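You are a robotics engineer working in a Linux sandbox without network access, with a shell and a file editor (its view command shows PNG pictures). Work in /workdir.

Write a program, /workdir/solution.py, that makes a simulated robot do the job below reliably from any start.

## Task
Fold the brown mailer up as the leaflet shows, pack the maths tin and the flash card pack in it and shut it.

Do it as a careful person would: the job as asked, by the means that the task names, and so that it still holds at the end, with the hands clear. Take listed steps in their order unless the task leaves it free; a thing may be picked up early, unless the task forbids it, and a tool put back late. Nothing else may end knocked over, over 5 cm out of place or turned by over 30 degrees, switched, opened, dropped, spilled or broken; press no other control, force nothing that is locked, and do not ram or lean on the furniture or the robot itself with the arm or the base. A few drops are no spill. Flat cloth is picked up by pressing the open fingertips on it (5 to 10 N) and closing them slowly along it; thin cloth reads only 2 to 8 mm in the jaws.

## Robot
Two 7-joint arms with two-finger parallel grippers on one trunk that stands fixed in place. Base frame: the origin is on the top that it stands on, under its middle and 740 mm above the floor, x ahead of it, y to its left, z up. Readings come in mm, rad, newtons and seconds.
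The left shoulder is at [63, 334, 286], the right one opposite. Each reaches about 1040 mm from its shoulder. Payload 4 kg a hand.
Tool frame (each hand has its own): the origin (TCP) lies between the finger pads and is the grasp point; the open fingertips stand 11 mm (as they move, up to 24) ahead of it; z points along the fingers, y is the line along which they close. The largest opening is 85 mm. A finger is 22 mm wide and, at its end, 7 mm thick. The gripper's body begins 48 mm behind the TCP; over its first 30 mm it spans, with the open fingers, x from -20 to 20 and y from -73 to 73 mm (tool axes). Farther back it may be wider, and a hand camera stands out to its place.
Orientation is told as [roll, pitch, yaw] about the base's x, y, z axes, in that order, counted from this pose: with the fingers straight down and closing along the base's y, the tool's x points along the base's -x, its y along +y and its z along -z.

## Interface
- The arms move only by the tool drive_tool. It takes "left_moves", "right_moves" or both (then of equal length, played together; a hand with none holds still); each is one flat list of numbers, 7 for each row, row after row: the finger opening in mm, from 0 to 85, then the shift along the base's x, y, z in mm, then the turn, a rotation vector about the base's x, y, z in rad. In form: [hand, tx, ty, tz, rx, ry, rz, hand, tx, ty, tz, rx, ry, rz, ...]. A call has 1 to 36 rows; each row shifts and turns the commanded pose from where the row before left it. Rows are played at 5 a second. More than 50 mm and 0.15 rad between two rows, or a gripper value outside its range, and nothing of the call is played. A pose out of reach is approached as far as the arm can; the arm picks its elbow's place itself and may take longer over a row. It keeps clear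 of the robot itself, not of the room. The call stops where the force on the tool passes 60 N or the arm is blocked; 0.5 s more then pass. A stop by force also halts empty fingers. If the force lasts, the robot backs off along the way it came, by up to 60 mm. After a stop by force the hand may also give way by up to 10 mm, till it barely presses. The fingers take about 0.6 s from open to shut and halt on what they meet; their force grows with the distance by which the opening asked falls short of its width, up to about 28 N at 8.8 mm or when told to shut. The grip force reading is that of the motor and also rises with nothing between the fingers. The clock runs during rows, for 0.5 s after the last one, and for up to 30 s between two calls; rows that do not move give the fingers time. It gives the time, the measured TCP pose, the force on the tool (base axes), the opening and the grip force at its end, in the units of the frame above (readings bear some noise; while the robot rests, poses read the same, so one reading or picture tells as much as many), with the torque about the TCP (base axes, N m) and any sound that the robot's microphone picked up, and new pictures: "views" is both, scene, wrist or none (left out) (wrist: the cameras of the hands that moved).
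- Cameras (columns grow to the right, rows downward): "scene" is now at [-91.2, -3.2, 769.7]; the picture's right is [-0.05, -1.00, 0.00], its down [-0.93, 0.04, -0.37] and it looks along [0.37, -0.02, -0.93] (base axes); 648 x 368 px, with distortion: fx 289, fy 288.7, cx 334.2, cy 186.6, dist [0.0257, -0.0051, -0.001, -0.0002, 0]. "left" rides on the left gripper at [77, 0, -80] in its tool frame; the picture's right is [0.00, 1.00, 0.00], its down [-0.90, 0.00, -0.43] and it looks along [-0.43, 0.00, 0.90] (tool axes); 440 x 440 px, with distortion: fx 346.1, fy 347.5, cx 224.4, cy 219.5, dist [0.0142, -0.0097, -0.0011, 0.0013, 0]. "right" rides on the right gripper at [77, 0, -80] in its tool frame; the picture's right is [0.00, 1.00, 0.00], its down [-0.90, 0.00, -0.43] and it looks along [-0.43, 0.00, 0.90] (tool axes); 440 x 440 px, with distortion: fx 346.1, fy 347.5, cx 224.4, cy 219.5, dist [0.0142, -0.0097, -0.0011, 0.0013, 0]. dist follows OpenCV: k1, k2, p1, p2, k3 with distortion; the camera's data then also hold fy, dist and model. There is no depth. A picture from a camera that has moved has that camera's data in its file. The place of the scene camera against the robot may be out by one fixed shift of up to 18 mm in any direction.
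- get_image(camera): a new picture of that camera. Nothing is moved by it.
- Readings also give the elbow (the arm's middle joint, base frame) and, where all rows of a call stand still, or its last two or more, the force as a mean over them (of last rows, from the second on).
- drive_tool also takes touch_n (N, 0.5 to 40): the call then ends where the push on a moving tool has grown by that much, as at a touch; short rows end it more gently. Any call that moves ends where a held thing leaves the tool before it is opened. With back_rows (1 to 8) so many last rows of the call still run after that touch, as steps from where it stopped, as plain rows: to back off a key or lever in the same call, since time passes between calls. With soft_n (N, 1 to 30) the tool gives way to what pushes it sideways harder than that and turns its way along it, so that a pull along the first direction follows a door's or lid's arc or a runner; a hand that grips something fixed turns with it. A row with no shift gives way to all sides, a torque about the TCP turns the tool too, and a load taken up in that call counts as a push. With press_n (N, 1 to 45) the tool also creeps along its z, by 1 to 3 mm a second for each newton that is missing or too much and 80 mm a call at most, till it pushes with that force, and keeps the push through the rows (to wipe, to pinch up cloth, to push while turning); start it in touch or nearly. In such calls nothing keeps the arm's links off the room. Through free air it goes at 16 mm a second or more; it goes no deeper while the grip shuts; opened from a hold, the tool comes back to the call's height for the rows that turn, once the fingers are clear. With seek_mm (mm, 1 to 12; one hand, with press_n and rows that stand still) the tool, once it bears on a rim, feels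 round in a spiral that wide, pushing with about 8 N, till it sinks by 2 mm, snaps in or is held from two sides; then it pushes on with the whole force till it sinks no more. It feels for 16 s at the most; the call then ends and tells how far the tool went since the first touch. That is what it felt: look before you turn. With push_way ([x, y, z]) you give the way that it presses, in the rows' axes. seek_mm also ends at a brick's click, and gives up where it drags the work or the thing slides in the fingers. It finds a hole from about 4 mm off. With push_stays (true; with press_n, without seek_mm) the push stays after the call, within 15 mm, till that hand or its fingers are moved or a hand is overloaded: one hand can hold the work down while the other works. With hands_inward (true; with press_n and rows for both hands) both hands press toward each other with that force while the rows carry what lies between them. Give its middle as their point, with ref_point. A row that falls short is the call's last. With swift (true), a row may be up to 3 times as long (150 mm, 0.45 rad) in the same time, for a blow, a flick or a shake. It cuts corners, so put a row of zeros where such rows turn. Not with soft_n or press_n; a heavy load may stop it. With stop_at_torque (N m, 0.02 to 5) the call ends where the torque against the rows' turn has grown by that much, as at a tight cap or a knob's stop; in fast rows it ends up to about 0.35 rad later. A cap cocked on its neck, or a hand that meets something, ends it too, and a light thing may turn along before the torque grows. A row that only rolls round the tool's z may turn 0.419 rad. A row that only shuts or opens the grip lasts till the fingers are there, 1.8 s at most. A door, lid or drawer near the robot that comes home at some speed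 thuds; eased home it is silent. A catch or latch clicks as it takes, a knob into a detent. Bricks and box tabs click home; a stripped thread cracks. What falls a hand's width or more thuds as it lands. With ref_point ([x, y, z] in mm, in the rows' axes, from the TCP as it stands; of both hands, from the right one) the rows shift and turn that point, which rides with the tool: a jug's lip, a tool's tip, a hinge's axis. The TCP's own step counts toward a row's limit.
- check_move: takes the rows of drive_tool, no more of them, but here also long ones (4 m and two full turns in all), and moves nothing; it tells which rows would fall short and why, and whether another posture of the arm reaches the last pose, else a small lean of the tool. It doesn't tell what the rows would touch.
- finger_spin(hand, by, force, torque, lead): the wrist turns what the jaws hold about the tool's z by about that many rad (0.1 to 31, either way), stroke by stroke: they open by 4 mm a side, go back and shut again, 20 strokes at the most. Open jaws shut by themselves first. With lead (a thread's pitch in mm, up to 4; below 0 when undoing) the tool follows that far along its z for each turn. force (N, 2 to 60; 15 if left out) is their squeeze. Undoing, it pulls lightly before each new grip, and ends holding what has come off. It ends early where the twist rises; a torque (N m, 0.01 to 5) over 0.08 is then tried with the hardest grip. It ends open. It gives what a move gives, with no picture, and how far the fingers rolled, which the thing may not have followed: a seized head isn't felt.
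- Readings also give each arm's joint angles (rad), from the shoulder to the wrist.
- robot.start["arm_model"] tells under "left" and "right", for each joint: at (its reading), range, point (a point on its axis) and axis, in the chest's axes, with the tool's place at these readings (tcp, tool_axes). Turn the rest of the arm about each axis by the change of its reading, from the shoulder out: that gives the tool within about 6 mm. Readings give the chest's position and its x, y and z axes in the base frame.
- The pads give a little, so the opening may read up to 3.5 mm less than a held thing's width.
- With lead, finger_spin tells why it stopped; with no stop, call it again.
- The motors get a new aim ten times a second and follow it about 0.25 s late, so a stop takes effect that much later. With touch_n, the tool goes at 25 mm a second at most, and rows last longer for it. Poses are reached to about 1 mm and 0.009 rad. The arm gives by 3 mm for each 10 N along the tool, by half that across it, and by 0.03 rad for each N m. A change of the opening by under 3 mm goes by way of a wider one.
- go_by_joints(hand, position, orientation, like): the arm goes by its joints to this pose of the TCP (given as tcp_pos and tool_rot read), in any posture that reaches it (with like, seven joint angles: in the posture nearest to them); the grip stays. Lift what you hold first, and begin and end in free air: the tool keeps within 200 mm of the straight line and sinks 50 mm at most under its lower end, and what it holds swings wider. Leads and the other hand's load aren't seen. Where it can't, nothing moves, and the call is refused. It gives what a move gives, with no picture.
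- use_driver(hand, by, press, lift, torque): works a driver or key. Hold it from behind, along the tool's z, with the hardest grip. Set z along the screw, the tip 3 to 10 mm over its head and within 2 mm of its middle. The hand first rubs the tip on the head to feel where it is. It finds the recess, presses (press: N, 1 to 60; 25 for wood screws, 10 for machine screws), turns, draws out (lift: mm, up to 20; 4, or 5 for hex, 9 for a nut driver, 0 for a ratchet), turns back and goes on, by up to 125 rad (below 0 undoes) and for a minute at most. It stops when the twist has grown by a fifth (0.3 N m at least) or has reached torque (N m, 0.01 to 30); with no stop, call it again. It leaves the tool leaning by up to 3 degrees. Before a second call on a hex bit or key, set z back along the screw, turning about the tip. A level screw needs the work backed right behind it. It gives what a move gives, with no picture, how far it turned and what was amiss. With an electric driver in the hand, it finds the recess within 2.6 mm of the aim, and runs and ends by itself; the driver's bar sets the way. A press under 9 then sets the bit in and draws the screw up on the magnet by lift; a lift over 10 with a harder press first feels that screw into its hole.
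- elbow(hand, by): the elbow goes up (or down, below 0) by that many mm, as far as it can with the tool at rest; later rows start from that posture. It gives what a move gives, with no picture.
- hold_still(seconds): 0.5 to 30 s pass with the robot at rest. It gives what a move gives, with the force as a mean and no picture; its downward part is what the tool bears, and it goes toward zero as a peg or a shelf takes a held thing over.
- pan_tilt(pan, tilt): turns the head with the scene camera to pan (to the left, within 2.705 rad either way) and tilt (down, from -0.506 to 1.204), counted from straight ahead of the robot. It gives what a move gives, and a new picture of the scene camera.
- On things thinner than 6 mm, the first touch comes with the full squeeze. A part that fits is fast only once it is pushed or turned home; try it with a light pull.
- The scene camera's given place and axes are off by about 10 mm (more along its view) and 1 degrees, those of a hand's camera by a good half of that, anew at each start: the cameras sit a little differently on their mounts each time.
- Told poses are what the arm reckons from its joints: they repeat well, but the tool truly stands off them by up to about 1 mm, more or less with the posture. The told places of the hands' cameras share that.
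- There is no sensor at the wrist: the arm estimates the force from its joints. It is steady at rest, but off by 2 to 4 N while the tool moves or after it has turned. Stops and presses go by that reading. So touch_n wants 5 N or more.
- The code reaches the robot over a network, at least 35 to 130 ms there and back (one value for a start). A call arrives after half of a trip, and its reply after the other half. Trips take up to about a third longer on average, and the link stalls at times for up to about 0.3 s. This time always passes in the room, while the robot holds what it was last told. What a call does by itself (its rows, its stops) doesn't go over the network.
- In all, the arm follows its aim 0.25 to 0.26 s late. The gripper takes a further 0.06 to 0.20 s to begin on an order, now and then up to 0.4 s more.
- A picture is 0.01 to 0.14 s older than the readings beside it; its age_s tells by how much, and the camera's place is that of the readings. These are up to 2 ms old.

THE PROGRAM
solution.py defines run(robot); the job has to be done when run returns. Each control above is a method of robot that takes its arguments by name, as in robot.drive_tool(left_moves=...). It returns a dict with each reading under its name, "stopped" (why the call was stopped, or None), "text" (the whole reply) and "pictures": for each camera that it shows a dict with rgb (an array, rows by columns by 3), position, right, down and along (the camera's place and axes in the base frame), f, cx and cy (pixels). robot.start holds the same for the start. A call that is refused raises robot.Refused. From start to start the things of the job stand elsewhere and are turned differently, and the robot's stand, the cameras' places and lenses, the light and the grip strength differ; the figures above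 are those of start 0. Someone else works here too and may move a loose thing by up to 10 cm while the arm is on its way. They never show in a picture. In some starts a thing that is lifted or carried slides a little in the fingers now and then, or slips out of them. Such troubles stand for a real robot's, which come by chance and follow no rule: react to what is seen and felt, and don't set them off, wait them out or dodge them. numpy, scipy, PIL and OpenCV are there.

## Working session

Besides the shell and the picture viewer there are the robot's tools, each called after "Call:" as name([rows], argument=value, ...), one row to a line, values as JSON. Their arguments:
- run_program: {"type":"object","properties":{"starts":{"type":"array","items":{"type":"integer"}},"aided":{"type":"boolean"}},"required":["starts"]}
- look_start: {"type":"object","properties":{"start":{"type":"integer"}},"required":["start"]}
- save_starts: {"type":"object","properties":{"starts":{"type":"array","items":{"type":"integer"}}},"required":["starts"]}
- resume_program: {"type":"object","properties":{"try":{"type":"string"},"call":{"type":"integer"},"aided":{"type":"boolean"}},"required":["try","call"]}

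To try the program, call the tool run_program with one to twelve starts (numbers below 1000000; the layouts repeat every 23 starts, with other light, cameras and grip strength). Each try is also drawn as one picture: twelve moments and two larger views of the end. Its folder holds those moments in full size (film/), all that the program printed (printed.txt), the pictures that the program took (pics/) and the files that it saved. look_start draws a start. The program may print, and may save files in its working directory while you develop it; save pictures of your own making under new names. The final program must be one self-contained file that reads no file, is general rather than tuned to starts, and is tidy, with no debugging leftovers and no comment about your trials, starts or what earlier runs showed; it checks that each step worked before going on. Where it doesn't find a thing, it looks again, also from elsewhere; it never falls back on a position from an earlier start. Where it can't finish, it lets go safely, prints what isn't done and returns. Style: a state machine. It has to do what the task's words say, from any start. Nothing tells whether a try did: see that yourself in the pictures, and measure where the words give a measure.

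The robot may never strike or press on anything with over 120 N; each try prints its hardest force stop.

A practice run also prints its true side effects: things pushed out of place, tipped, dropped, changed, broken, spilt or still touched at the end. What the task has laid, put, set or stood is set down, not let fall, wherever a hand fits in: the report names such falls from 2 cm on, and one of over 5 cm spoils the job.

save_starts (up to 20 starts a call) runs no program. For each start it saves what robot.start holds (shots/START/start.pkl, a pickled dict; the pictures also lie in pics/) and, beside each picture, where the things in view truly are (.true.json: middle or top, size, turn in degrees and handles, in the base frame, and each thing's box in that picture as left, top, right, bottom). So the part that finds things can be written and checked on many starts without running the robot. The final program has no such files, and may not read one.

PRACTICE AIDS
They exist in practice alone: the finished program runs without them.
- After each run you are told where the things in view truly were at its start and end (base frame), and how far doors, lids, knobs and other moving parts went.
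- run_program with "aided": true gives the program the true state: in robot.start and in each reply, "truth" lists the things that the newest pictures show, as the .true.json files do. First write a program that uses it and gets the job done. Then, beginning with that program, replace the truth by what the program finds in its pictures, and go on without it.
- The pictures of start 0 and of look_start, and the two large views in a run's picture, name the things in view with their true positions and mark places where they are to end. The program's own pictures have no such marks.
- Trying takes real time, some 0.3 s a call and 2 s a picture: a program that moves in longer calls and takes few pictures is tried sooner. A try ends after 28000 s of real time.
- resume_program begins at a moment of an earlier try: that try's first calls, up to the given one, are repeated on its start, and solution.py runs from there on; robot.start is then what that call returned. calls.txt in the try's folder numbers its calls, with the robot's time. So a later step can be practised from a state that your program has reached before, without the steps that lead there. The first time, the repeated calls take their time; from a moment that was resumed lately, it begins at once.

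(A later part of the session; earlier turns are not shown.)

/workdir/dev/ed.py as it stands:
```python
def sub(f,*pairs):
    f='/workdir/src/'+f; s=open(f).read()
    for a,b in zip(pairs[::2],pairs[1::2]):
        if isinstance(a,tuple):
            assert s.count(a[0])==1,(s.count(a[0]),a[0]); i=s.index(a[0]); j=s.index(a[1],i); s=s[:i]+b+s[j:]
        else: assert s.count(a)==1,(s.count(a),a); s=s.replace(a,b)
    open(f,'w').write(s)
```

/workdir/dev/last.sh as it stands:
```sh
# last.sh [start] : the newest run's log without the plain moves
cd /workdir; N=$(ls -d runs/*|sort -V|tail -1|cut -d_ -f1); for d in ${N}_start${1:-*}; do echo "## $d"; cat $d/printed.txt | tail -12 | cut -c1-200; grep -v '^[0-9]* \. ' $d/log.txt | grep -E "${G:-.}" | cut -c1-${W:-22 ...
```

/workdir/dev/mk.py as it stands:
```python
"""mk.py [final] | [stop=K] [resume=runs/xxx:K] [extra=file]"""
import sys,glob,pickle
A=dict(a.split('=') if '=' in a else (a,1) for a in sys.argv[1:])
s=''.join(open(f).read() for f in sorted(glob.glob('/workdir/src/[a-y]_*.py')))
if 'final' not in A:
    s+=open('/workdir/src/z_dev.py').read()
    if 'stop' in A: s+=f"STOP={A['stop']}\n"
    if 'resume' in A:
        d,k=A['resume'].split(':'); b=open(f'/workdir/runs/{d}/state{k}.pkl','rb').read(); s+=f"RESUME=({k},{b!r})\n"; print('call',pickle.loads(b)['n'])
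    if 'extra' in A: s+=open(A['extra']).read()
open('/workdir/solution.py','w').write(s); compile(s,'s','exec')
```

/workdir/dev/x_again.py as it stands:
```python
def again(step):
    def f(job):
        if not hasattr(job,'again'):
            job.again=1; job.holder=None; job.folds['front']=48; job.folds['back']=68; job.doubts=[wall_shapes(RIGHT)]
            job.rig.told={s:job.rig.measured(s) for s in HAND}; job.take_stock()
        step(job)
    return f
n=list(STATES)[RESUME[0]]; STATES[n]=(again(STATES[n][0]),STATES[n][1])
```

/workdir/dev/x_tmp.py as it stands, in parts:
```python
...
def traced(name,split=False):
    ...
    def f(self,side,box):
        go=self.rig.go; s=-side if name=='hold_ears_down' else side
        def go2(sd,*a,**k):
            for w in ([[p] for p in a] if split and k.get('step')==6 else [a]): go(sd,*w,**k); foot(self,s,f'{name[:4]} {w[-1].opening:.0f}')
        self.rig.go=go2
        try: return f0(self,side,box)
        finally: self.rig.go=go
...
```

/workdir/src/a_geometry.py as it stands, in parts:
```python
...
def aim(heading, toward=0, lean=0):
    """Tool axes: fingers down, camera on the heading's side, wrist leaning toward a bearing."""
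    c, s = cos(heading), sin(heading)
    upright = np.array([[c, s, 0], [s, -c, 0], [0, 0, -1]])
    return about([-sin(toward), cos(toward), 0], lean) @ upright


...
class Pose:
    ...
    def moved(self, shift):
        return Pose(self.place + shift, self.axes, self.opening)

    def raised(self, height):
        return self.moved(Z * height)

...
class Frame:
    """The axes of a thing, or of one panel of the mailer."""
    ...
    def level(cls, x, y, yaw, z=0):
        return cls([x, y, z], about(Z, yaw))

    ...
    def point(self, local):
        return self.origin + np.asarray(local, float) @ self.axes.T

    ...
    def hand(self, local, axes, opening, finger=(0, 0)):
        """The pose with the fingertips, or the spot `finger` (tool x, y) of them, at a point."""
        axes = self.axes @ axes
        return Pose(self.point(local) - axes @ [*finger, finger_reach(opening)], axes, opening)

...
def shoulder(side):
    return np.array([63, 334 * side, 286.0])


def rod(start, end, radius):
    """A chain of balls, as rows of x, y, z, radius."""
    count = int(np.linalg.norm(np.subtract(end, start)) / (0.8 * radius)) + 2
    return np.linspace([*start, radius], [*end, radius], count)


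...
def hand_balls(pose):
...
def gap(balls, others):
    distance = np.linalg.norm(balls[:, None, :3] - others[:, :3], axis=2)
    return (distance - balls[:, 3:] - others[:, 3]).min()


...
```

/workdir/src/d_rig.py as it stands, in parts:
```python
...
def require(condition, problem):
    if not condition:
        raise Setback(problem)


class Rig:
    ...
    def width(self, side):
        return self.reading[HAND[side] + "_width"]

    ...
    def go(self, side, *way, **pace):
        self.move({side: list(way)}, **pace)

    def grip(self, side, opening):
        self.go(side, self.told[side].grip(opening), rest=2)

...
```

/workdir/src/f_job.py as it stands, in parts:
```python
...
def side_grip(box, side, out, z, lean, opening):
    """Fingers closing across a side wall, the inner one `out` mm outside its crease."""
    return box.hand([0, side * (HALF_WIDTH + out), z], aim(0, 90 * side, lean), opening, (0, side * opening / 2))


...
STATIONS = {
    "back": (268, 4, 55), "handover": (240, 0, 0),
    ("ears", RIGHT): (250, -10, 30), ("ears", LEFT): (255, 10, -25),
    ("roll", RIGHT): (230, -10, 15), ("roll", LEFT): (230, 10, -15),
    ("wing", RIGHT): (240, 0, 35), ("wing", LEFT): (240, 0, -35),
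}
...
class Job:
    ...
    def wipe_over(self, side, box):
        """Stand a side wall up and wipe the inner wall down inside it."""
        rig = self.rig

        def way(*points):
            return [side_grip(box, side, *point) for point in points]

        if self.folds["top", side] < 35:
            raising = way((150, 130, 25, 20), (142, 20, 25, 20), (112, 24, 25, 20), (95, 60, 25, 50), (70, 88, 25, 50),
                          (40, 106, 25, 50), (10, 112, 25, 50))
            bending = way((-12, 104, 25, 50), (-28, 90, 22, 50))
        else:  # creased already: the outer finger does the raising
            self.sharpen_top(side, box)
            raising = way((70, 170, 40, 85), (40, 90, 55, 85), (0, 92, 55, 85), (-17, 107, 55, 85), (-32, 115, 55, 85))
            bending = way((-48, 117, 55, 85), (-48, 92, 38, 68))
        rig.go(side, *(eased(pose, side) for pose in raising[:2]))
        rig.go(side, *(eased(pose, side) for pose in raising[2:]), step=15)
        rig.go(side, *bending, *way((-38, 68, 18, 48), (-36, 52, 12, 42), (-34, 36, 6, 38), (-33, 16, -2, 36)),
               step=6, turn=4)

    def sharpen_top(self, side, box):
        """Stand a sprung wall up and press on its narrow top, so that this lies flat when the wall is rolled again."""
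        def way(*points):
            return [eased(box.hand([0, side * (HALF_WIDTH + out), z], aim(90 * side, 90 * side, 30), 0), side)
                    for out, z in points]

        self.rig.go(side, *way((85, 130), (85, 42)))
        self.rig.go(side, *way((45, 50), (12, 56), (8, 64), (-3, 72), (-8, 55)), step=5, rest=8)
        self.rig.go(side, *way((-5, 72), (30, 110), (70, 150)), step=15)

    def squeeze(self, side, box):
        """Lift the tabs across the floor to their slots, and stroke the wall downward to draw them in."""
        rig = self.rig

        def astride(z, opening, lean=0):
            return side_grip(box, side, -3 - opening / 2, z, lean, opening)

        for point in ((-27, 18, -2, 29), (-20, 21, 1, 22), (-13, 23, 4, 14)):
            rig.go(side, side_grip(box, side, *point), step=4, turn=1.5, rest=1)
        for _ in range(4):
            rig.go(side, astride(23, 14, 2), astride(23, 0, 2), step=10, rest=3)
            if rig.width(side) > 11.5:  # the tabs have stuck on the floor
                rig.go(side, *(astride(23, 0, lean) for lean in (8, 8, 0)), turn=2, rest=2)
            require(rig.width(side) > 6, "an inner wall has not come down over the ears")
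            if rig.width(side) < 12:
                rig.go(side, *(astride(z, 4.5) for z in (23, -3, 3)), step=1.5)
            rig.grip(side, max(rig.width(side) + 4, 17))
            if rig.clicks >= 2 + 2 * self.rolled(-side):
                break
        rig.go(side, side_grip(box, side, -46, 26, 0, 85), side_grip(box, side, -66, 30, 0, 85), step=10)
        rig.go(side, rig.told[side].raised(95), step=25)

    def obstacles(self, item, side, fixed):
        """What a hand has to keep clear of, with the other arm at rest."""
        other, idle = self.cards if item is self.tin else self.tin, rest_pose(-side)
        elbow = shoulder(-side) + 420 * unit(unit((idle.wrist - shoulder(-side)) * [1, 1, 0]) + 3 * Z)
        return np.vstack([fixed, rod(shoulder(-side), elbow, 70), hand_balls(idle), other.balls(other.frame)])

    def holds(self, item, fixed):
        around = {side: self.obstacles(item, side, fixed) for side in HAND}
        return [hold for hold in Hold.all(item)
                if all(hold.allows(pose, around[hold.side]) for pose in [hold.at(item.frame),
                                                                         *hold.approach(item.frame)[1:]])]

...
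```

```bash
cd /workdir/dev; python3 - <<'E'
from ed import sub
sub('f_job.py','''            self.sharpen_top(side, box)
''','',('    def sharpen_top','    def squeeze'),'',
'''        for _ in range(4):
            rig.go(side, astride(23, 14, 2)''','''        for helped in (False, False, True, True):
            rig.go(side, astride(23, 14, 2)''',
'''            if rig.width(side) < 12:
''','''            if rig.width(side) < 12:
                if helped:
                    rig.go(side, astride(23, 7))
                    self.press_across(-side, box)
''','''    def obstacles(self''','''    def press_across(self, side, box):
        """Reach across the box and press down the wall that the other hand holds."""
        def on_wall(z, away=0):
            return box.hand([40 + away, (away - 108) * side, z], aim(45 * side, 45 * side, 60), 0)

        self.rig.go(side, self.rig.told[side].raised(50), on_wall(120, 90), on_wall(90), step=25)
        self.rig.go(side, on_wall(65), step=4, rest=3)
        self.rig.go(side, on_wall(90), on_wall(120, 90), step=25)

    def obstacles(self''')
E
(cat x_f2.py x_again.py; echo "traced('press_across')") | sed "s/s=-side if name=='hold_ears_down'/s=-side if name in('hold_ears_down','press_across')/" > x_tmp.py;  python3 mk.py resume=065_start24:8 stop=8 extra=x_tmp.py; python3 - <<'E'
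import glob
exec(''.join(open(f).read() for f in sorted(glob.glob('/workdir/src/[a-y]_*.py'))))
for side in (1,-1):
    box=Frame.level(*STATIONS['roll',-side]); c=hand_balls(side_grip(box,-side,-6.5,23,0,7))
    for u in (40,48):
      for b in (35,45,55):
        print(side,u,b,[(round(gap(hand_balls(p),c)),round(np.linalg.norm(p.wrist-shoulder(side)))) for z,a in((65,0),(90,0),(105,45)) for p in [box.hand([u+a,(a-108)*side,z],aim(b*side,b*side,60),0)]])
E
```

```text
call 130
1 40 35 [(1, 475), (-17, 473), (23, 479)]
1 40 45 [(2, 426), (-15, 423), (25, 431)]
1 40 55 [(4, 376), (-11, 373), (27, 381)]
1 48 35 [(5, 481), (-13, 479), (28, 486)]
1 48 45 [(6, 432), (-11, 429), (30, 438)]
1 48 55 [(7, 382), (-8, 379), (31, 388)]
-1 40 35 [(1, 475), (-17, 473), (23, 479)]
-1 40 45 [(2, 426), (-15, 423), (25, 431)]
-1 40 55 [(4, 376), (-11, 373), (27, 381)]
-1 48 35 [(5, 481), (-13, 479), (28, 486)]
-1 48 45 [(6, 432), (-11, 429), (30, 438)]
-1 48 55 [(7, 382), (-8, 379), (31, 388)]
```

```bash
cd /workdir/dev; python3 - <<'E'
import glob
exec(''.join(open(f).read() for f in sorted(glob.glob('/workdir/src/[a-y]_*.py'))))
side=1
box=Frame.level(*STATIONS['roll',-side]); c=hand_balls(side_grip(box,-side,-6.5,23,0,7).moved(-8*box.axes[:,0])); fw=rod(box.point([66,-105,62]),box.point([66,105,62]),2)
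R=[]
for u in (20,25,30,35,40,48):
  for b in (35,45,55,65,72):
    for l in (55,60,65,70):
        P=[box.hand([u,-108*side,z],aim(b*side,b*side,l),0) for z in (72,82)]
        R.append((round(min(gap(hand_balls(P[1]),c),gap(hand_balls(P[0]),fw))),u,b,l,round(gap(hand_balls(P[1]),c)),round(gap(hand_balls(P[0]),fw)),round(np.linalg.norm(P[0].wrist-shoulder(side))),round((hand_balls(P[0])@[0,0,1,-1]).min())))
for r in sorted(R)[-8:]: print(r)
E
```

```text
(3, 48, 55, 65, 3, 8, 384, 25)
(4, 40, 65, 70, 7, 4, 331, 14)
(4, 48, 35, 70, 4, 6, 494, 14)
(4, 48, 65, 65, 4, 8, 333, 25)
(5, 40, 55, 70, 5, 8, 383, 14)
(5, 48, 45, 70, 5, 6, 442, 14)
(6, 48, 55, 70, 6, 6, 389, 14)
(6, 48, 65, 70, 7, 6, 337, 14)
```

```bash
cd /workdir/dev; python3 - <<'E'
from ed import sub
sub('f_job.py','[40 + away, (away - 108) * side, z], aim(45 * side, 45 * side, 60), 0)','[48, (away - 108) * side, z], aim(55 * side, 55 * side, 68), 0)',
'raised(50), on_wall(120, 90), on_wall(90), step=25)','raised(50), on_wall(115, 120), on_wall(82, 60), on_wall(82), step=25)',
'on_wall(90), on_wall(120, 90), step=25)','on_wall(82), on_wall(82, 60), on_wall(115, 120), step=25)')
E
python3 mk.py resume=065_start24:8 stop=8 extra=x_tmp.py
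```

```text
call 130
```

Call:
resume_program(try="065_start24", call=184, aided=true)

```text
start 24: the program ran to its end; ended at 489 s after 119 calls; force stops 0; side effects: none; picture: runs/083_start24/film.png
truly, at the start (base frame, mm): brown mailer middle [222.0, -74.0, 2.0], turned 107.0 degrees; maths tin middle [261.0, -404.0, 9.0], turned -168.0 degrees; brown mailer inside top [218.0, -75.0, 3.0], turned 107.0 degrees; flash card pack middle [247.0, 367.0, 9.0], turned 128.0 degrees; brown mailer right front ear middle [275.0, 83.0, 2.0], turned to -0.0 degrees (shut 90.0, open 0.0); brown mailer front wall middle [315.0, -46.0, 2.0], turned to 0.0 degrees (shut 90.0, open 0.0); brown mailer left front ear middle [353.0, -175.0, 2.0], turned to -0.0 degrees (shut 90.0, open 0.0); brown mailer left inner wall middle [282.0, -274.0, 2.0], turned to 0.0 degrees (shut 90.0, open 0.0); brown mailer right outer wall middle [181.0, 60.0, 2.0], turned to 0.0 degrees (shut 90.0, open 0.0); brown mailer right wall top middle [171.0, 93.0, 2.0], turned to 0.0 degrees (shut 90.0, open 0.0); brown mailer left wall top middle [272.0, -241.0, 2.0], turned to 0.0 degrees (shut 90.0, open 0.0); brown mailer right inner wall middle [161.0, 126.0, 2.0], turned to 0.0 degrees (shut 90.0, open 0.0); brown mailer left outer wall middle [262.0, -208.0, 2.0], turned to 0.0 degrees (shut 90.0, open 0.0)
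truly, at the end (base frame, mm): brown mailer middle [222.0, 4.0, 2.0], turned 106.0 degrees; maths tin middle [261.0, -404.0, 9.0], turned -168.0 degrees; brown mailer inside top [218.0, 2.0, 3.0], turned 106.0 degrees; flash card pack middle [247.0, 367.0, 9.0], turned 128.0 degrees; brown mailer tuck flap middle [82.0, -37.0, 208.0], turned to -0.1 degrees (shut 90.0, open 0.0); brown mailer left lid wing middle [147.0, -143.0, 123.0], turned to 1.0 degrees (shut 90.0, open 0.0); brown mailer left inner wall middle [256.0, -114.0, 76.0], turned to 61.2 degrees (shut 90.0, open 0.0); brown mailer lid middle [114.0, -27.0, 121.0], turned to -0.8 degrees (shut 90.0, open 0.0); brown mailer left wall top middle [263.0, -138.0, 55.0], turned to 31.8 degrees (shut 90.0, open 0.0); brown mailer right front ear middle [252.0, 126.0, 44.0], turned to 81.8 degrees (shut 90.0, open 0.0); brown mailer left front ear middle [312.0, -84.0, 44.0], turned to 81.8 degrees (shut 90.0, open 0.0); brown mailer left back ear middle [205.0, -116.0, 40.0], turned to 79.4 degrees (shut 90.0, open 0.0); brown mailer left outer wall middle [257.0, -119.0, 26.0], turned to 51.8 degrees (shut 90.0, open 0.0); brown mailer front wall middle [305.0, 27.0, 26.0], turned to 51.5 degrees (shut 90.0, open 0.0); brown mailer right inner wall middle [168.0, 190.0, 54.0], turned to 0.9 degrees (shut 90.0, open 0.0); brown mailer right lid wing middle [80.0, 88.0, 122.0], turned to -1.2 degrees (shut 90.0, open 0.0)
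truly, parts that move: brown mailer right front ear turns from 90 (shut) to 0 (open) degrees: -0 at the start, -0 to 85.1 on the way, 81.8 at the end; brown mailer front wall turns from 90 (shut) to 0 (open) degrees: 0 at the start, 0 to 89.7 on the way, 51.5 at the end; brown mailer left front ear turns from 90 (shut) to 0 (open) degrees: -0 at the start, -0 to 90 on the way, 81.8 at the end; brown mailer left inner wall turns from 90 (shut) to 0 (open) degrees: 0 at the start, 0 to 119.5 on the way, 61.2 at the end; brown mailer right outer wall turns from 90 (shut) to 0 (open) degrees: 0 at the start, 0 to 31.1 on the way, 30.8 at the end; brown mailer right wall top turns from 90 (shut) to 0 (open) degrees: 0 at the start, 0 to 1 on the way, 0.8 at the end; brown mailer left wall top turns from 90 (shut) to 0 (open) degrees: 0 at the start, 0 to 66.9 on the way, 31.8 at the end; brown mailer right inner wall turns from 90 (shut) to 0 (open) degrees: 0 at the start, 0 to 1.1 on the way, 0.9 at the end
Could not roll the right wall: the mailer is not to be seen in the shape that it should have
Not done: roll the right wall, roll the left wall, pack the maths tin, pack the flash cards, fold the right wing, fold the left wing and the tuck flap, shut the lid
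```

```bash
cd /workdir; G='FOOT|!!' W=150 sh dev/last.sh | sed 's/ f .*(/(/' | sed -n '2,3p;12,28p'
```

```text
Could not roll the right wall: the mailer is not to be seen in the shape that it should have
Not done: roll the right wall, roll the left wall, pack the maths tin, pack the flash cards, fold the right wing, fold the left wing and the tuck flap, shut the lid
FOOT sque 17 o 89.9 t 64.7 i 111 v -10.2 z 6.1 w 17.8 F 1,1,0 | H 72.2 -2,0,9 cl 0('tilt 0', '230,-11,2,105')
FOOT sque 0 o 90.2 t 64.0 i 116 v -6.3 z 6.0 w 11.1 F -1,2,1 | H 71.8 -2,-1,9 cl 0('tilt 3', '231,-14,7,105')
FOOT sque 7 o 90.2 t 64.2 i 116 v -6.4 z 5.9 w 10.4 F 0,-1,0 | H 71.8 -2,0,9 cl 0('tilt 3', '231,-14,7,105')
FOOT sque 0 o 90.2 t 64.4 i 115 v -6.4 z 5.9 w 10.0 F 2,-5,1 | H 0.0 -3,6,-1 cl 0('tilt 1', '236,-13,15,102')
FOOT pres 0 o 90.2 t 64.4 i 115 v -6.4 z 5.9 w 10.0 F 2,-5,1 | H 0.0 -3,6,-1 cl 0('tilt 1', '236,-13,15,102')
FOOT sque 0 o 90.2 t 65.1 i 115 v -6.3 z 5.8 w 10.7 F 1,-6,1 | H 0.0 -2,7,7 cl 0('tilt 7', '236,-14,10,100')
FOOT pres 0 o 90.2 t 65.1 i 115 v -6.4 z 5.8 w 10.7 F 1,-6,1 | H 0.0 -2,7,7 cl 0('tilt 7', '236,-14,10,100')
FOOT sque 0 o 90.2 t 65.0 i 115 v -6.4 z 5.9 w 9.2 F 0,0,0 | H 0.0 -1,0,1 cl 0('tilt 6', '229,-12,11,105')
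FOOT pres 0 o 90.2 t 65.0 i 115 v -6.4 z 5.9 w 9.2 F 0,0,0 | H 0.0 -1,0,1 cl 0('tilt 6', '229,-12,11,105')
FOOT sque 4 o 90.1 t 66.7 i 113 v -6.4 z 5.7 w 9.2 F -1,0,11 | H 0.0 -2,1,-1 cl 0('tilt 0', '230,-11,2,105')
FOOT sque 17 o 89.6 t 61.5 i 110 v -15.1 z 7.1 w 18.1 F 0,0,1 | H 0.0 -2,1,-1 cl 0('tilt 0', '231,-15,2,105')
FOOT sque 0 o 90.4 t 60.1 i 120 v -6.4 z 6.3 w 9.2 F 1,0,-2 | H 0.0 -2,0,-1 cl 0('tilt 2', '230,-11,17,105')
FOOT sque 7 o 90.4 t 60.2 i 119 v -6.4 z 6.3 w 9.2 F 2,-1,-1 | H 0.0 -2,0,-2 cl 0('tilt 1', '230,-12,14,105')
FOOT sque 0 o 90.4 t 60.4 i 119 v -6.4 z 6.3 w 10.7 F 2,-5,0 | H 0.0 -3,6,0 cl 0('tilt 1', '237,-12,17,101')
FOOT pres 0 o 90.4 t 60.4 i 119 v -6.4 z 6.3 w 10.7 F 2,-5,0 | H 0.0 -3,6,0 cl 0('tilt 1', '237,-12,17,101')
FOOT sque 0 o 90.3 t 61.4 i 118 v -6.3 z 6.2 w 11.5 F 1,-5,-1 | H 0.0 0,6,7 cl 0('tilt 8', '237,-13,12,98')
FOOT pres 0 o 90.3 t 61.4 i 118 v -6.4 z 6.2 w 11.5 F 1,-5,-1 | H 0.0 0,6,7 cl 0('tilt 8', '237,-13,12,98')
```

```bash
cd /workdir/dev; python3 - <<'E'
from ed import sub
sub('f_job.py',('        for helped in (False','        rig.go(side, side_grip(box, side, -46, 26, 0, 85)'),
'''        for _ in range(4):
            rig.go(side, astride(23, 0, 2), rest=3)
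            if rig.width(side) > 11.5:  # the tabs have stuck on the floor
                rig.go(side, *(astride(23, 0, lean) for lean in (8, 8, 0)), turn=2, rest=2)
            if rig.width(side) <= 11.5:
                break
            rig.grip(side, rig.width(side) + 3.5)
        require(6 < rig.width(side) <= 11.5, "an inner wall has not come down over the ears")
        if self.folds["top", side] >= 35:  # rolled a second time, the wall has too much spring for the stroke alone
            rig.go(side, astride(21, 7))
            self.press_across(-side, box)
        rig.go(side, *(astride(z, 4) for z in (21, -3, 4)), step=1.5)
        rig.go(side, astride(6, 30), astride(6, 30), astride(20, 50))
''')
E
sed -i "s/^traced('press_across')//" x_tmp.py; python3 mk.py resume=065_start24:8 stop=8 extra=x_tmp.py
```

```text
call 130
```

Call:
resume_program(try="065_start24", call=184, aided=true)

```text
start 24: the program ran to its end; ended at 446 s after 68 calls; force stops 0; side effects: none; picture: runs/084_start24/film.png
truly, at the start (base frame, mm): brown mailer middle [222.0, -74.0, 2.0], turned 107.0 degrees; maths tin middle [261.0, -404.0, 9.0], turned -168.0 degrees; brown mailer inside top [218.0, -75.0, 3.0], turned 107.0 degrees; flash card pack middle [247.0, 367.0, 9.0], turned 128.0 degrees; brown mailer right front ear middle [275.0, 83.0, 2.0], turned to -0.0 degrees (shut 90.0, open 0.0); brown mailer front wall middle [315.0, -46.0, 2.0], turned to 0.0 degrees (shut 90.0, open 0.0); brown mailer left front ear middle [353.0, -175.0, 2.0], turned to -0.0 degrees (shut 90.0, open 0.0); brown mailer left inner wall middle [282.0, -274.0, 2.0], turned to 0.0 degrees (shut 90.0, open 0.0); brown mailer right outer wall middle [181.0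, 60.0, 2.0], turned to 0.0 degrees (shut 90.0, open 0.0); brown mailer right wall top middle [171.0, 93.0, 2.0], turned to 0.0 degrees (shut 90.0, open 0.0); brown mailer left wall top middle [272.0, -241.0, 2.0], turned to 0.0 degrees (shut 90.0, open 0.0); brown mailer right inner wall middle [161.0, 126.0, 2.0], turned to 0.0 degrees (shut 90.0, open 0.0); brown mailer left outer wall middle [262.0, -208.0, 2.0], turned to 0.0 degrees (shut 90.0, open 0.0)
truly, at the end (base frame, mm): brown mailer middle [223.0, 2.0, 2.0], turned 105.0 degrees; maths tin middle [261.0, -404.0, 9.0], turned -168.0 degrees; brown mailer inside top [219.0, 1.0, 3.0], turned 105.0 degrees; flash card pack middle [247.0, 367.0, 9.0], turned 128.0 degrees; brown mailer tuck flap middle [82.0, -35.0, 207.0], turned to -0.1 degrees (shut 90.0, open 0.0); brown mailer left lid wing middle [145.0, -143.0, 123.0], turned to 1.0 degrees (shut 90.0, open 0.0); brown mailer left inner wall middle [254.0, -116.0, 76.0], turned to 60.6 degrees (shut 90.0, open 0.0); brown mailer lid middle [115.0, -26.0, 121.0], turned to -0.9 degrees (shut 90.0, open 0.0); brown mailer left wall top middle [261.0, -140.0, 55.0], turned to 31.9 degrees (shut 90.0, open 0.0); brown mailer right front ear middle [255.0, 124.0, 44.0], turned to 81.8 degrees (shut 90.0, open 0.0); brown mailer left front ear middle [311.0, -87.0, 44.0], turned to 81.9 degrees (shut 90.0, open 0.0); brown mailer left back ear middle [203.0, -117.0, 40.0], turned to 79.4 degrees (shut 90.0, open 0.0); brown mailer left outer wall middle [256.0, -121.0, 26.0], turned to 51.7 degrees (shut 90.0, open 0.0); brown mailer front wall middle [306.0, 24.0, 26.0], turned to 51.5 degrees (shut 90.0, open 0.0); brown mailer right lid wing middle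 [83.0, 90.0, 122.0], turned to -1.3 degrees (shut 90.0, open 0.0); brown mailer right inner wall middle [173.0, 193.0, 50.0], turned to 0.9 degrees (shut 90.0, open 0.0)
truly, parts that move: brown mailer right front ear turns from 90 (shut) to 0 (open) degrees: -0 at the start, -0 to 84.6 on the way, 81.8 at the end; brown mailer front wall turns from 90 (shut) to 0 (open) degrees: 0 at the start, 0 to 89.5 on the way, 51.5 at the end; brown mailer left front ear turns from 90 (shut) to 0 (open) degrees: -0 at the start, -0 to 89.9 on the way, 81.9 at the end; brown mailer left inner wall turns from 90 (shut) to 0 (open) degrees: 0 at the start, 0 to 117.5 on the way, 60.6 at the end; brown mailer right outer wall turns from 90 (shut) to 0 (open) degrees: 0 at the start, 0 to 30.9 on the way, 28.2 at the end; brown mailer right wall top turns from 90 (shut) to 0 (open) degrees: 0 at the start, 0 to 1 on the way, 0.8 at the end; brown mailer left wall top turns from 90 (shut) to 0 (open) degrees: 0 at the start, 0 to 71.3 on the way, 31.9 at the end; brown mailer right inner wall turns from 90 (shut) to 0 (open) degrees: 0 at the start, 0 to 1.1 on the way, 0.9 at the end
Could not roll the right wall: a side wall has come undone
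Not done: roll the right wall, roll the left wall, pack the maths tin, pack the flash cards, fold the right wing, fold the left wing and the tuck flap, shut the lid
```

```bash
cd /workdir; G='FOOT|!!' W=150 sh dev/last.sh | sed 's/ f .*(/(/' | head -16
```

```text
## runs/084_start24
Could not roll the right wall: a side wall has come undone
Not done: roll the right wall, roll the left wall, pack the maths tin, pack the flash cards, fold the right wing, fold the left wing and the tuck flap, shut the lid
FOOT sque 29 o 90.1 t 56.1 i 102 v -28.1 z 11.1 w 29.2 F -1,0,-1 | H 70.7 -3,2,11 cl 0('tilt 1', '229,-11,2,105')
FOOT sque 22 o 89.2 t 57.7 i 108 v -20.4 z 8.8 w 21.1 F -2,0,-4 | H 70.7 -4,3,11 cl 0('tilt 1', '229,-11,3,105')
FOOT sque 14 o 89.9 t 60.5 i 114 v -11.7 z 6.6 w 13.7 F 0,0,-1 | H 70.7 -4,3,11 cl 0('tilt 1', '229,-11,4,105')
FOOT sque 0 o 90.3 t 62.2 i 118 v -6.4 z 6.1 w 9.6 F -1,2,-4 | H 70.7 -3,1,11 cl 0('tilt 1', '230,-13,3,104')
FOOT sque 7 o 90.3 t 62.5 i 117 v -6.4 z 6.1 w 9.2 F 0,-3,-1 | H 70.7 -3,0,11 cl 0('tilt 1', '230,-12,3,105')
FOOT sque 0 o 90.3 t 62.3 i 117 v -6.4 z 6.1 w 9.2 F 1,-1,-1 | H 0.0 -3,0,0 cl 0('tilt 1', '230,-11,4,104')
FOOT sque 0 o 90.2 t 70.5 i 110 v -6.4 z 5.2 w 9.2 F -1,0,-7 | H 0.0 0,1,24 cl 0('tilt 0', '229,-12,2,105')
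FOOT sque 0 o 89.9 t 70.4 i 110 v -6.3 z 5.3 w 9.2 F 1,0,0 | H 0.0 -2,-1,-1 cl 0('tilt 1', '229,-11,3,104')
FOOT sque 4 o 90.0 t 71.3 i 109 v -6.3 z 5.2 w 9.2 F 1,0,8 | H 0.0 -2,0,-1 cl 0('tilt 0', '230,-11,2,104')
FOOT sque 50 o 88.2 t 47.9 i 88 v -46.0 z 25.9 w 50.3 F 0,0,-2 | H 0.0 -2,0,-1 cl 0('tilt 0', '234,-30,2,104')
FOOT sque 85 o 64.3 t 31.9 i 61 v -28.8 z 86.6 w 85.1 F 2,-1,0 | H 0.0 -1,0,-2 cl 0('tilt 0', '225,-2,2,105')
FOOT sque 85 o 51.7 t 31.9 i 61 v -8.9 z 91.3 w 85.1 F 0,0,-1 | H 0.0 -2,0,-1 cl 0('tilt 0', '223,2,2,105')
```

```bash
cd /workdir/dev; python3 - <<'E'
from ed import sub
sub('f_job.py','on_wall(65), step=4, rest=3','on_wall(58.5), step=4, rest=10','astride(21, 7)','astride(21, 7.5)')
E
python3 mk.py resume=065_start24:8 stop=8 extra=x_tmp.py
```

```text
call 130
```

Call:
resume_program(try="065_start24", call=184, aided=true)

```text
start 24: the program ran to its end; ended at 452 s after 69 calls; force stops 0; side effects: none; picture: runs/085_start24/film.png
truly, at the start (base frame, mm): brown mailer middle [222.0, -74.0, 2.0], turned 107.0 degrees; maths tin middle [261.0, -404.0, 9.0], turned -168.0 degrees; brown mailer inside top [218.0, -75.0, 3.0], turned 107.0 degrees; flash card pack middle [247.0, 367.0, 9.0], turned 128.0 degrees; brown mailer right front ear middle [275.0, 83.0, 2.0], turned to -0.0 degrees (shut 90.0, open 0.0); brown mailer front wall middle [315.0, -46.0, 2.0], turned to 0.0 degrees (shut 90.0, open 0.0); brown mailer left front ear middle [353.0, -175.0, 2.0], turned to -0.0 degrees (shut 90.0, open 0.0); brown mailer left inner wall middle [282.0, -274.0, 2.0], turned to 0.0 degrees (shut 90.0, open 0.0); brown mailer right outer wall middle [181.0, 60.0, 2.0], turned to 0.0 degrees (shut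 90.0, open 0.0); brown mailer right wall top middle [171.0, 93.0, 2.0], turned to 0.0 degrees (shut 90.0, open 0.0); brown mailer left wall top middle [272.0, -241.0, 2.0], turned to 0.0 degrees (shut 90.0, open 0.0); brown mailer right inner wall middle [161.0, 126.0, 2.0], turned to 0.0 degrees (shut 90.0, open 0.0); brown mailer left outer wall middle [262.0, -208.0, 2.0], turned to 0.0 degrees (shut 90.0, open 0.0)
truly, at the end (base frame, mm): brown mailer middle [229.0, -10.0, 2.0], turned 105.0 degrees; maths tin middle [261.0, -404.0, 9.0], turned -168.0 degrees; brown mailer inside top [225.0, -11.0, 3.0], turned 105.0 degrees; flash card pack middle [247.0, 367.0, 9.0], turned 128.0 degrees; brown mailer left wall top middle [256.0, -112.0, 65.0], turned to 78.5 degrees (shut 90.0, open 0.0); brown mailer left front ear middle [294.0, -102.0, 35.0], turned to 89.6 degrees (shut 90.0, open 0.0); brown mailer left lid wing middle [183.0, -147.0, 130.0], turned to 1.0 degrees (shut 90.0, open 0.0); brown mailer left outer wall middle [257.0, -115.0, 33.0], turned to 89.6 degrees (shut 90.0, open 0.0); brown mailer left inner wall middle [255.0, -108.0, 35.0], turned to 100.7 degrees (shut 90.0, open 0.0); brown mailer right front ear middle [240.0, 105.0, 35.0], turned to 82.2 degrees (shut 90.0, open 0.0); brown mailer left back ear middle [217.0, -122.0, 35.0], turned to 89.5 degrees (shut 90.0, open 0.0); brown mailer right inner wall middle [179.0, 182.0, 46.0], turned to 0.9 degrees (shut 90.0, open 0.0); brown mailer right wall top middle [186.0, 152.0, 31.0], turned to 0.8 degrees (shut 90.0, open 0.0); brown mailer front wall middle [297.0, 7.0, 33.0], turned to 84.1 degrees (shut 90.0, open 0.0); brown mailer right outer wall middle [194.0, 122.0,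 15.0], turned to 25.9 degrees (shut 90.0, open 0.0); brown mailer right lid wing middle [120.0, 86.0, 130.0], turned to -0.5 degrees (shut 90.0, open 0.0)
truly, parts that move: brown mailer right front ear turns from 90 (shut) to 0 (open) degrees: -0 at the start, -0 to 87.6 on the way, 82.2 at the end; brown mailer front wall turns from 90 (shut) to 0 (open) degrees: 0 at the start, 0 to 89.6 on the way, 84.1 at the end; brown mailer left front ear turns from 90 (shut) to 0 (open) degrees: -0 at the start, -0 to 90.7 on the way, 89.6 at the end; brown mailer left inner wall turns from 90 (shut) to 0 (open) degrees: 0 at the start, 0 to 118.6 on the way, 100.7 at the end; brown mailer right outer wall turns from 90 (shut) to 0 (open) degrees: 0 at the start, 0 to 31.2 on the way, 25.9 at the end; brown mailer right wall top turns from 90 (shut) to 0 (open) degrees: 0 at the start, 0 to 1 on the way, 0.8 at the end; brown mailer left wall top turns from 90 (shut) to 0 (open) degrees: 0 at the start, 0 to 79.8 on the way, 78.5 at the end; brown mailer right inner wall turns from 90 (shut) to 0 (open) degrees: 0 at the start, 0 to 1.1 on the way, 0.9 at the end
The mailer is folded, packed and shut.
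```

```bash
cd /workdir; G='FOOT|!!' W=150 sh dev/last.sh | sed 's/ f .*(/(/' | tail -9
```

```text
FOOT sque 0 o 90.3 t 61.1 i 119 v -6.3 z 6.3 w 9.6 F -1,2,0 | H 70.7 -2,-1,9 cl 0('tilt 0', '229,-11,2,105')
FOOT sque 8 o 90.4 t 61.2 i 118 v -6.4 z 6.2 w 9.2 F 0,-2,0 | H 70.7 -2,-1,9 cl 0('tilt 0', '229,-11,2,105')
FOOT sque 0 o 90.4 t 61.4 i 118 v -6.3 z 6.2 w 9.2 F 0,0,0 | H 0.0 -4,0,0 cl 0('tilt 0', '229,-10,2,105')
FOOT sque 0 o 90.1 t 79.6 i 101 v -6.3 z 4.2 w 9.6 F 0,0,0 | H 0.0 0,3,34 cl 0('tilt 1', '229,-10,3,105')
FOOT sque 0 o 89.8 t 79.7 i 101 v -6.4 z 4.2 w 9.6 F 0,0,0 | H 0.0 -3,0,0 cl 2('tilt 0', '229,-10,2,105')
FOOT sque 4 o 89.7 t 79.8 i 101 v -6.3 z 4.2 w 9.2 F 1,0,5 | H 0.0 -2,0,0 cl 2('tilt 0', '229,-10,2,105')
FOOT sque 50 o 89.6 t 78.5 i 101 v -7.5 z 4.4 w 50.3 F 1,0,0 | H 0.0 -2,0,-1 cl 2('tilt 0', '229,-10,2,105')
FOOT sque 85 o 89.6 t 78.5 i 101 v -7.5 z 4.4 w 85.1 F 1,-1,0 | H 0.0 -2,0,-1 cl 2('tilt 0', '229,-10,2,105')
FOOT sque 85 o 89.6 t 78.5 i 101 v -7.5 z 4.4 w 85.1 F 0,0,-2 | H 0.0 -1,0,0 cl 2('tilt 0', '229,-10,2,105')
```

```bash
cd /workdir; wc src/*; cat dev/mk.py; cat dev/last.sh
```

```text
  178   773  5977 src/a_geometry.py
  122   601  4886 src/b_models.py
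  183  1121  9485 src/c_vision.py
  116   536  5500 src/d_rig.py
   97   572  4974 src/e_planning.py
  812  4966 42302 src/f_job.py
   89   420  6208 src/z_dev.py
 1597  8989 79332 total
"""mk.py [final] | [stop=K] [resume=runs/xxx:K] [extra=file]"""
import sys,glob,pickle
A=dict(a.split('=') if '=' in a else (a,1) for a in sys.argv[1:])
s=''.join(open(f).read() for f in sorted(glob.glob('/workdir/src/[a-y]_*.py')))
if 'final' not in A:
    s+=open('/workdir/src/z_dev.py').read()
    if 'stop' in A: s+=f"STOP={A['stop']}\n"
    if 'resume' in A:
        d,k=A['resume'].split(':'); b=open(f'/workdir/runs/{d}/state{k}.pkl','rb').read(); s+=f"RESUME=({k},{b!r})\n"; print('call',pickle.loads(b)['n'])
    if 'extra' in A: s+=open(A['extra']).read()
open('/workdir/solution.py','w').write(s); compile(s,'s','exec')
# last.sh [start] : the newest run's log without the plain moves
cd /workdir; N=$(ls -d runs/*|sort -V|tail -1|cut -d_ -f1); for d in ${N}_start${1:-*}; do echo "## $d"; cat $d/printed.txt | tail -12 | cut -c1-200; grep -v '^[0-9]* \. ' $d/log.txt | grep -E "${G:-.}" | cut -c1-${W:-220}; done
```

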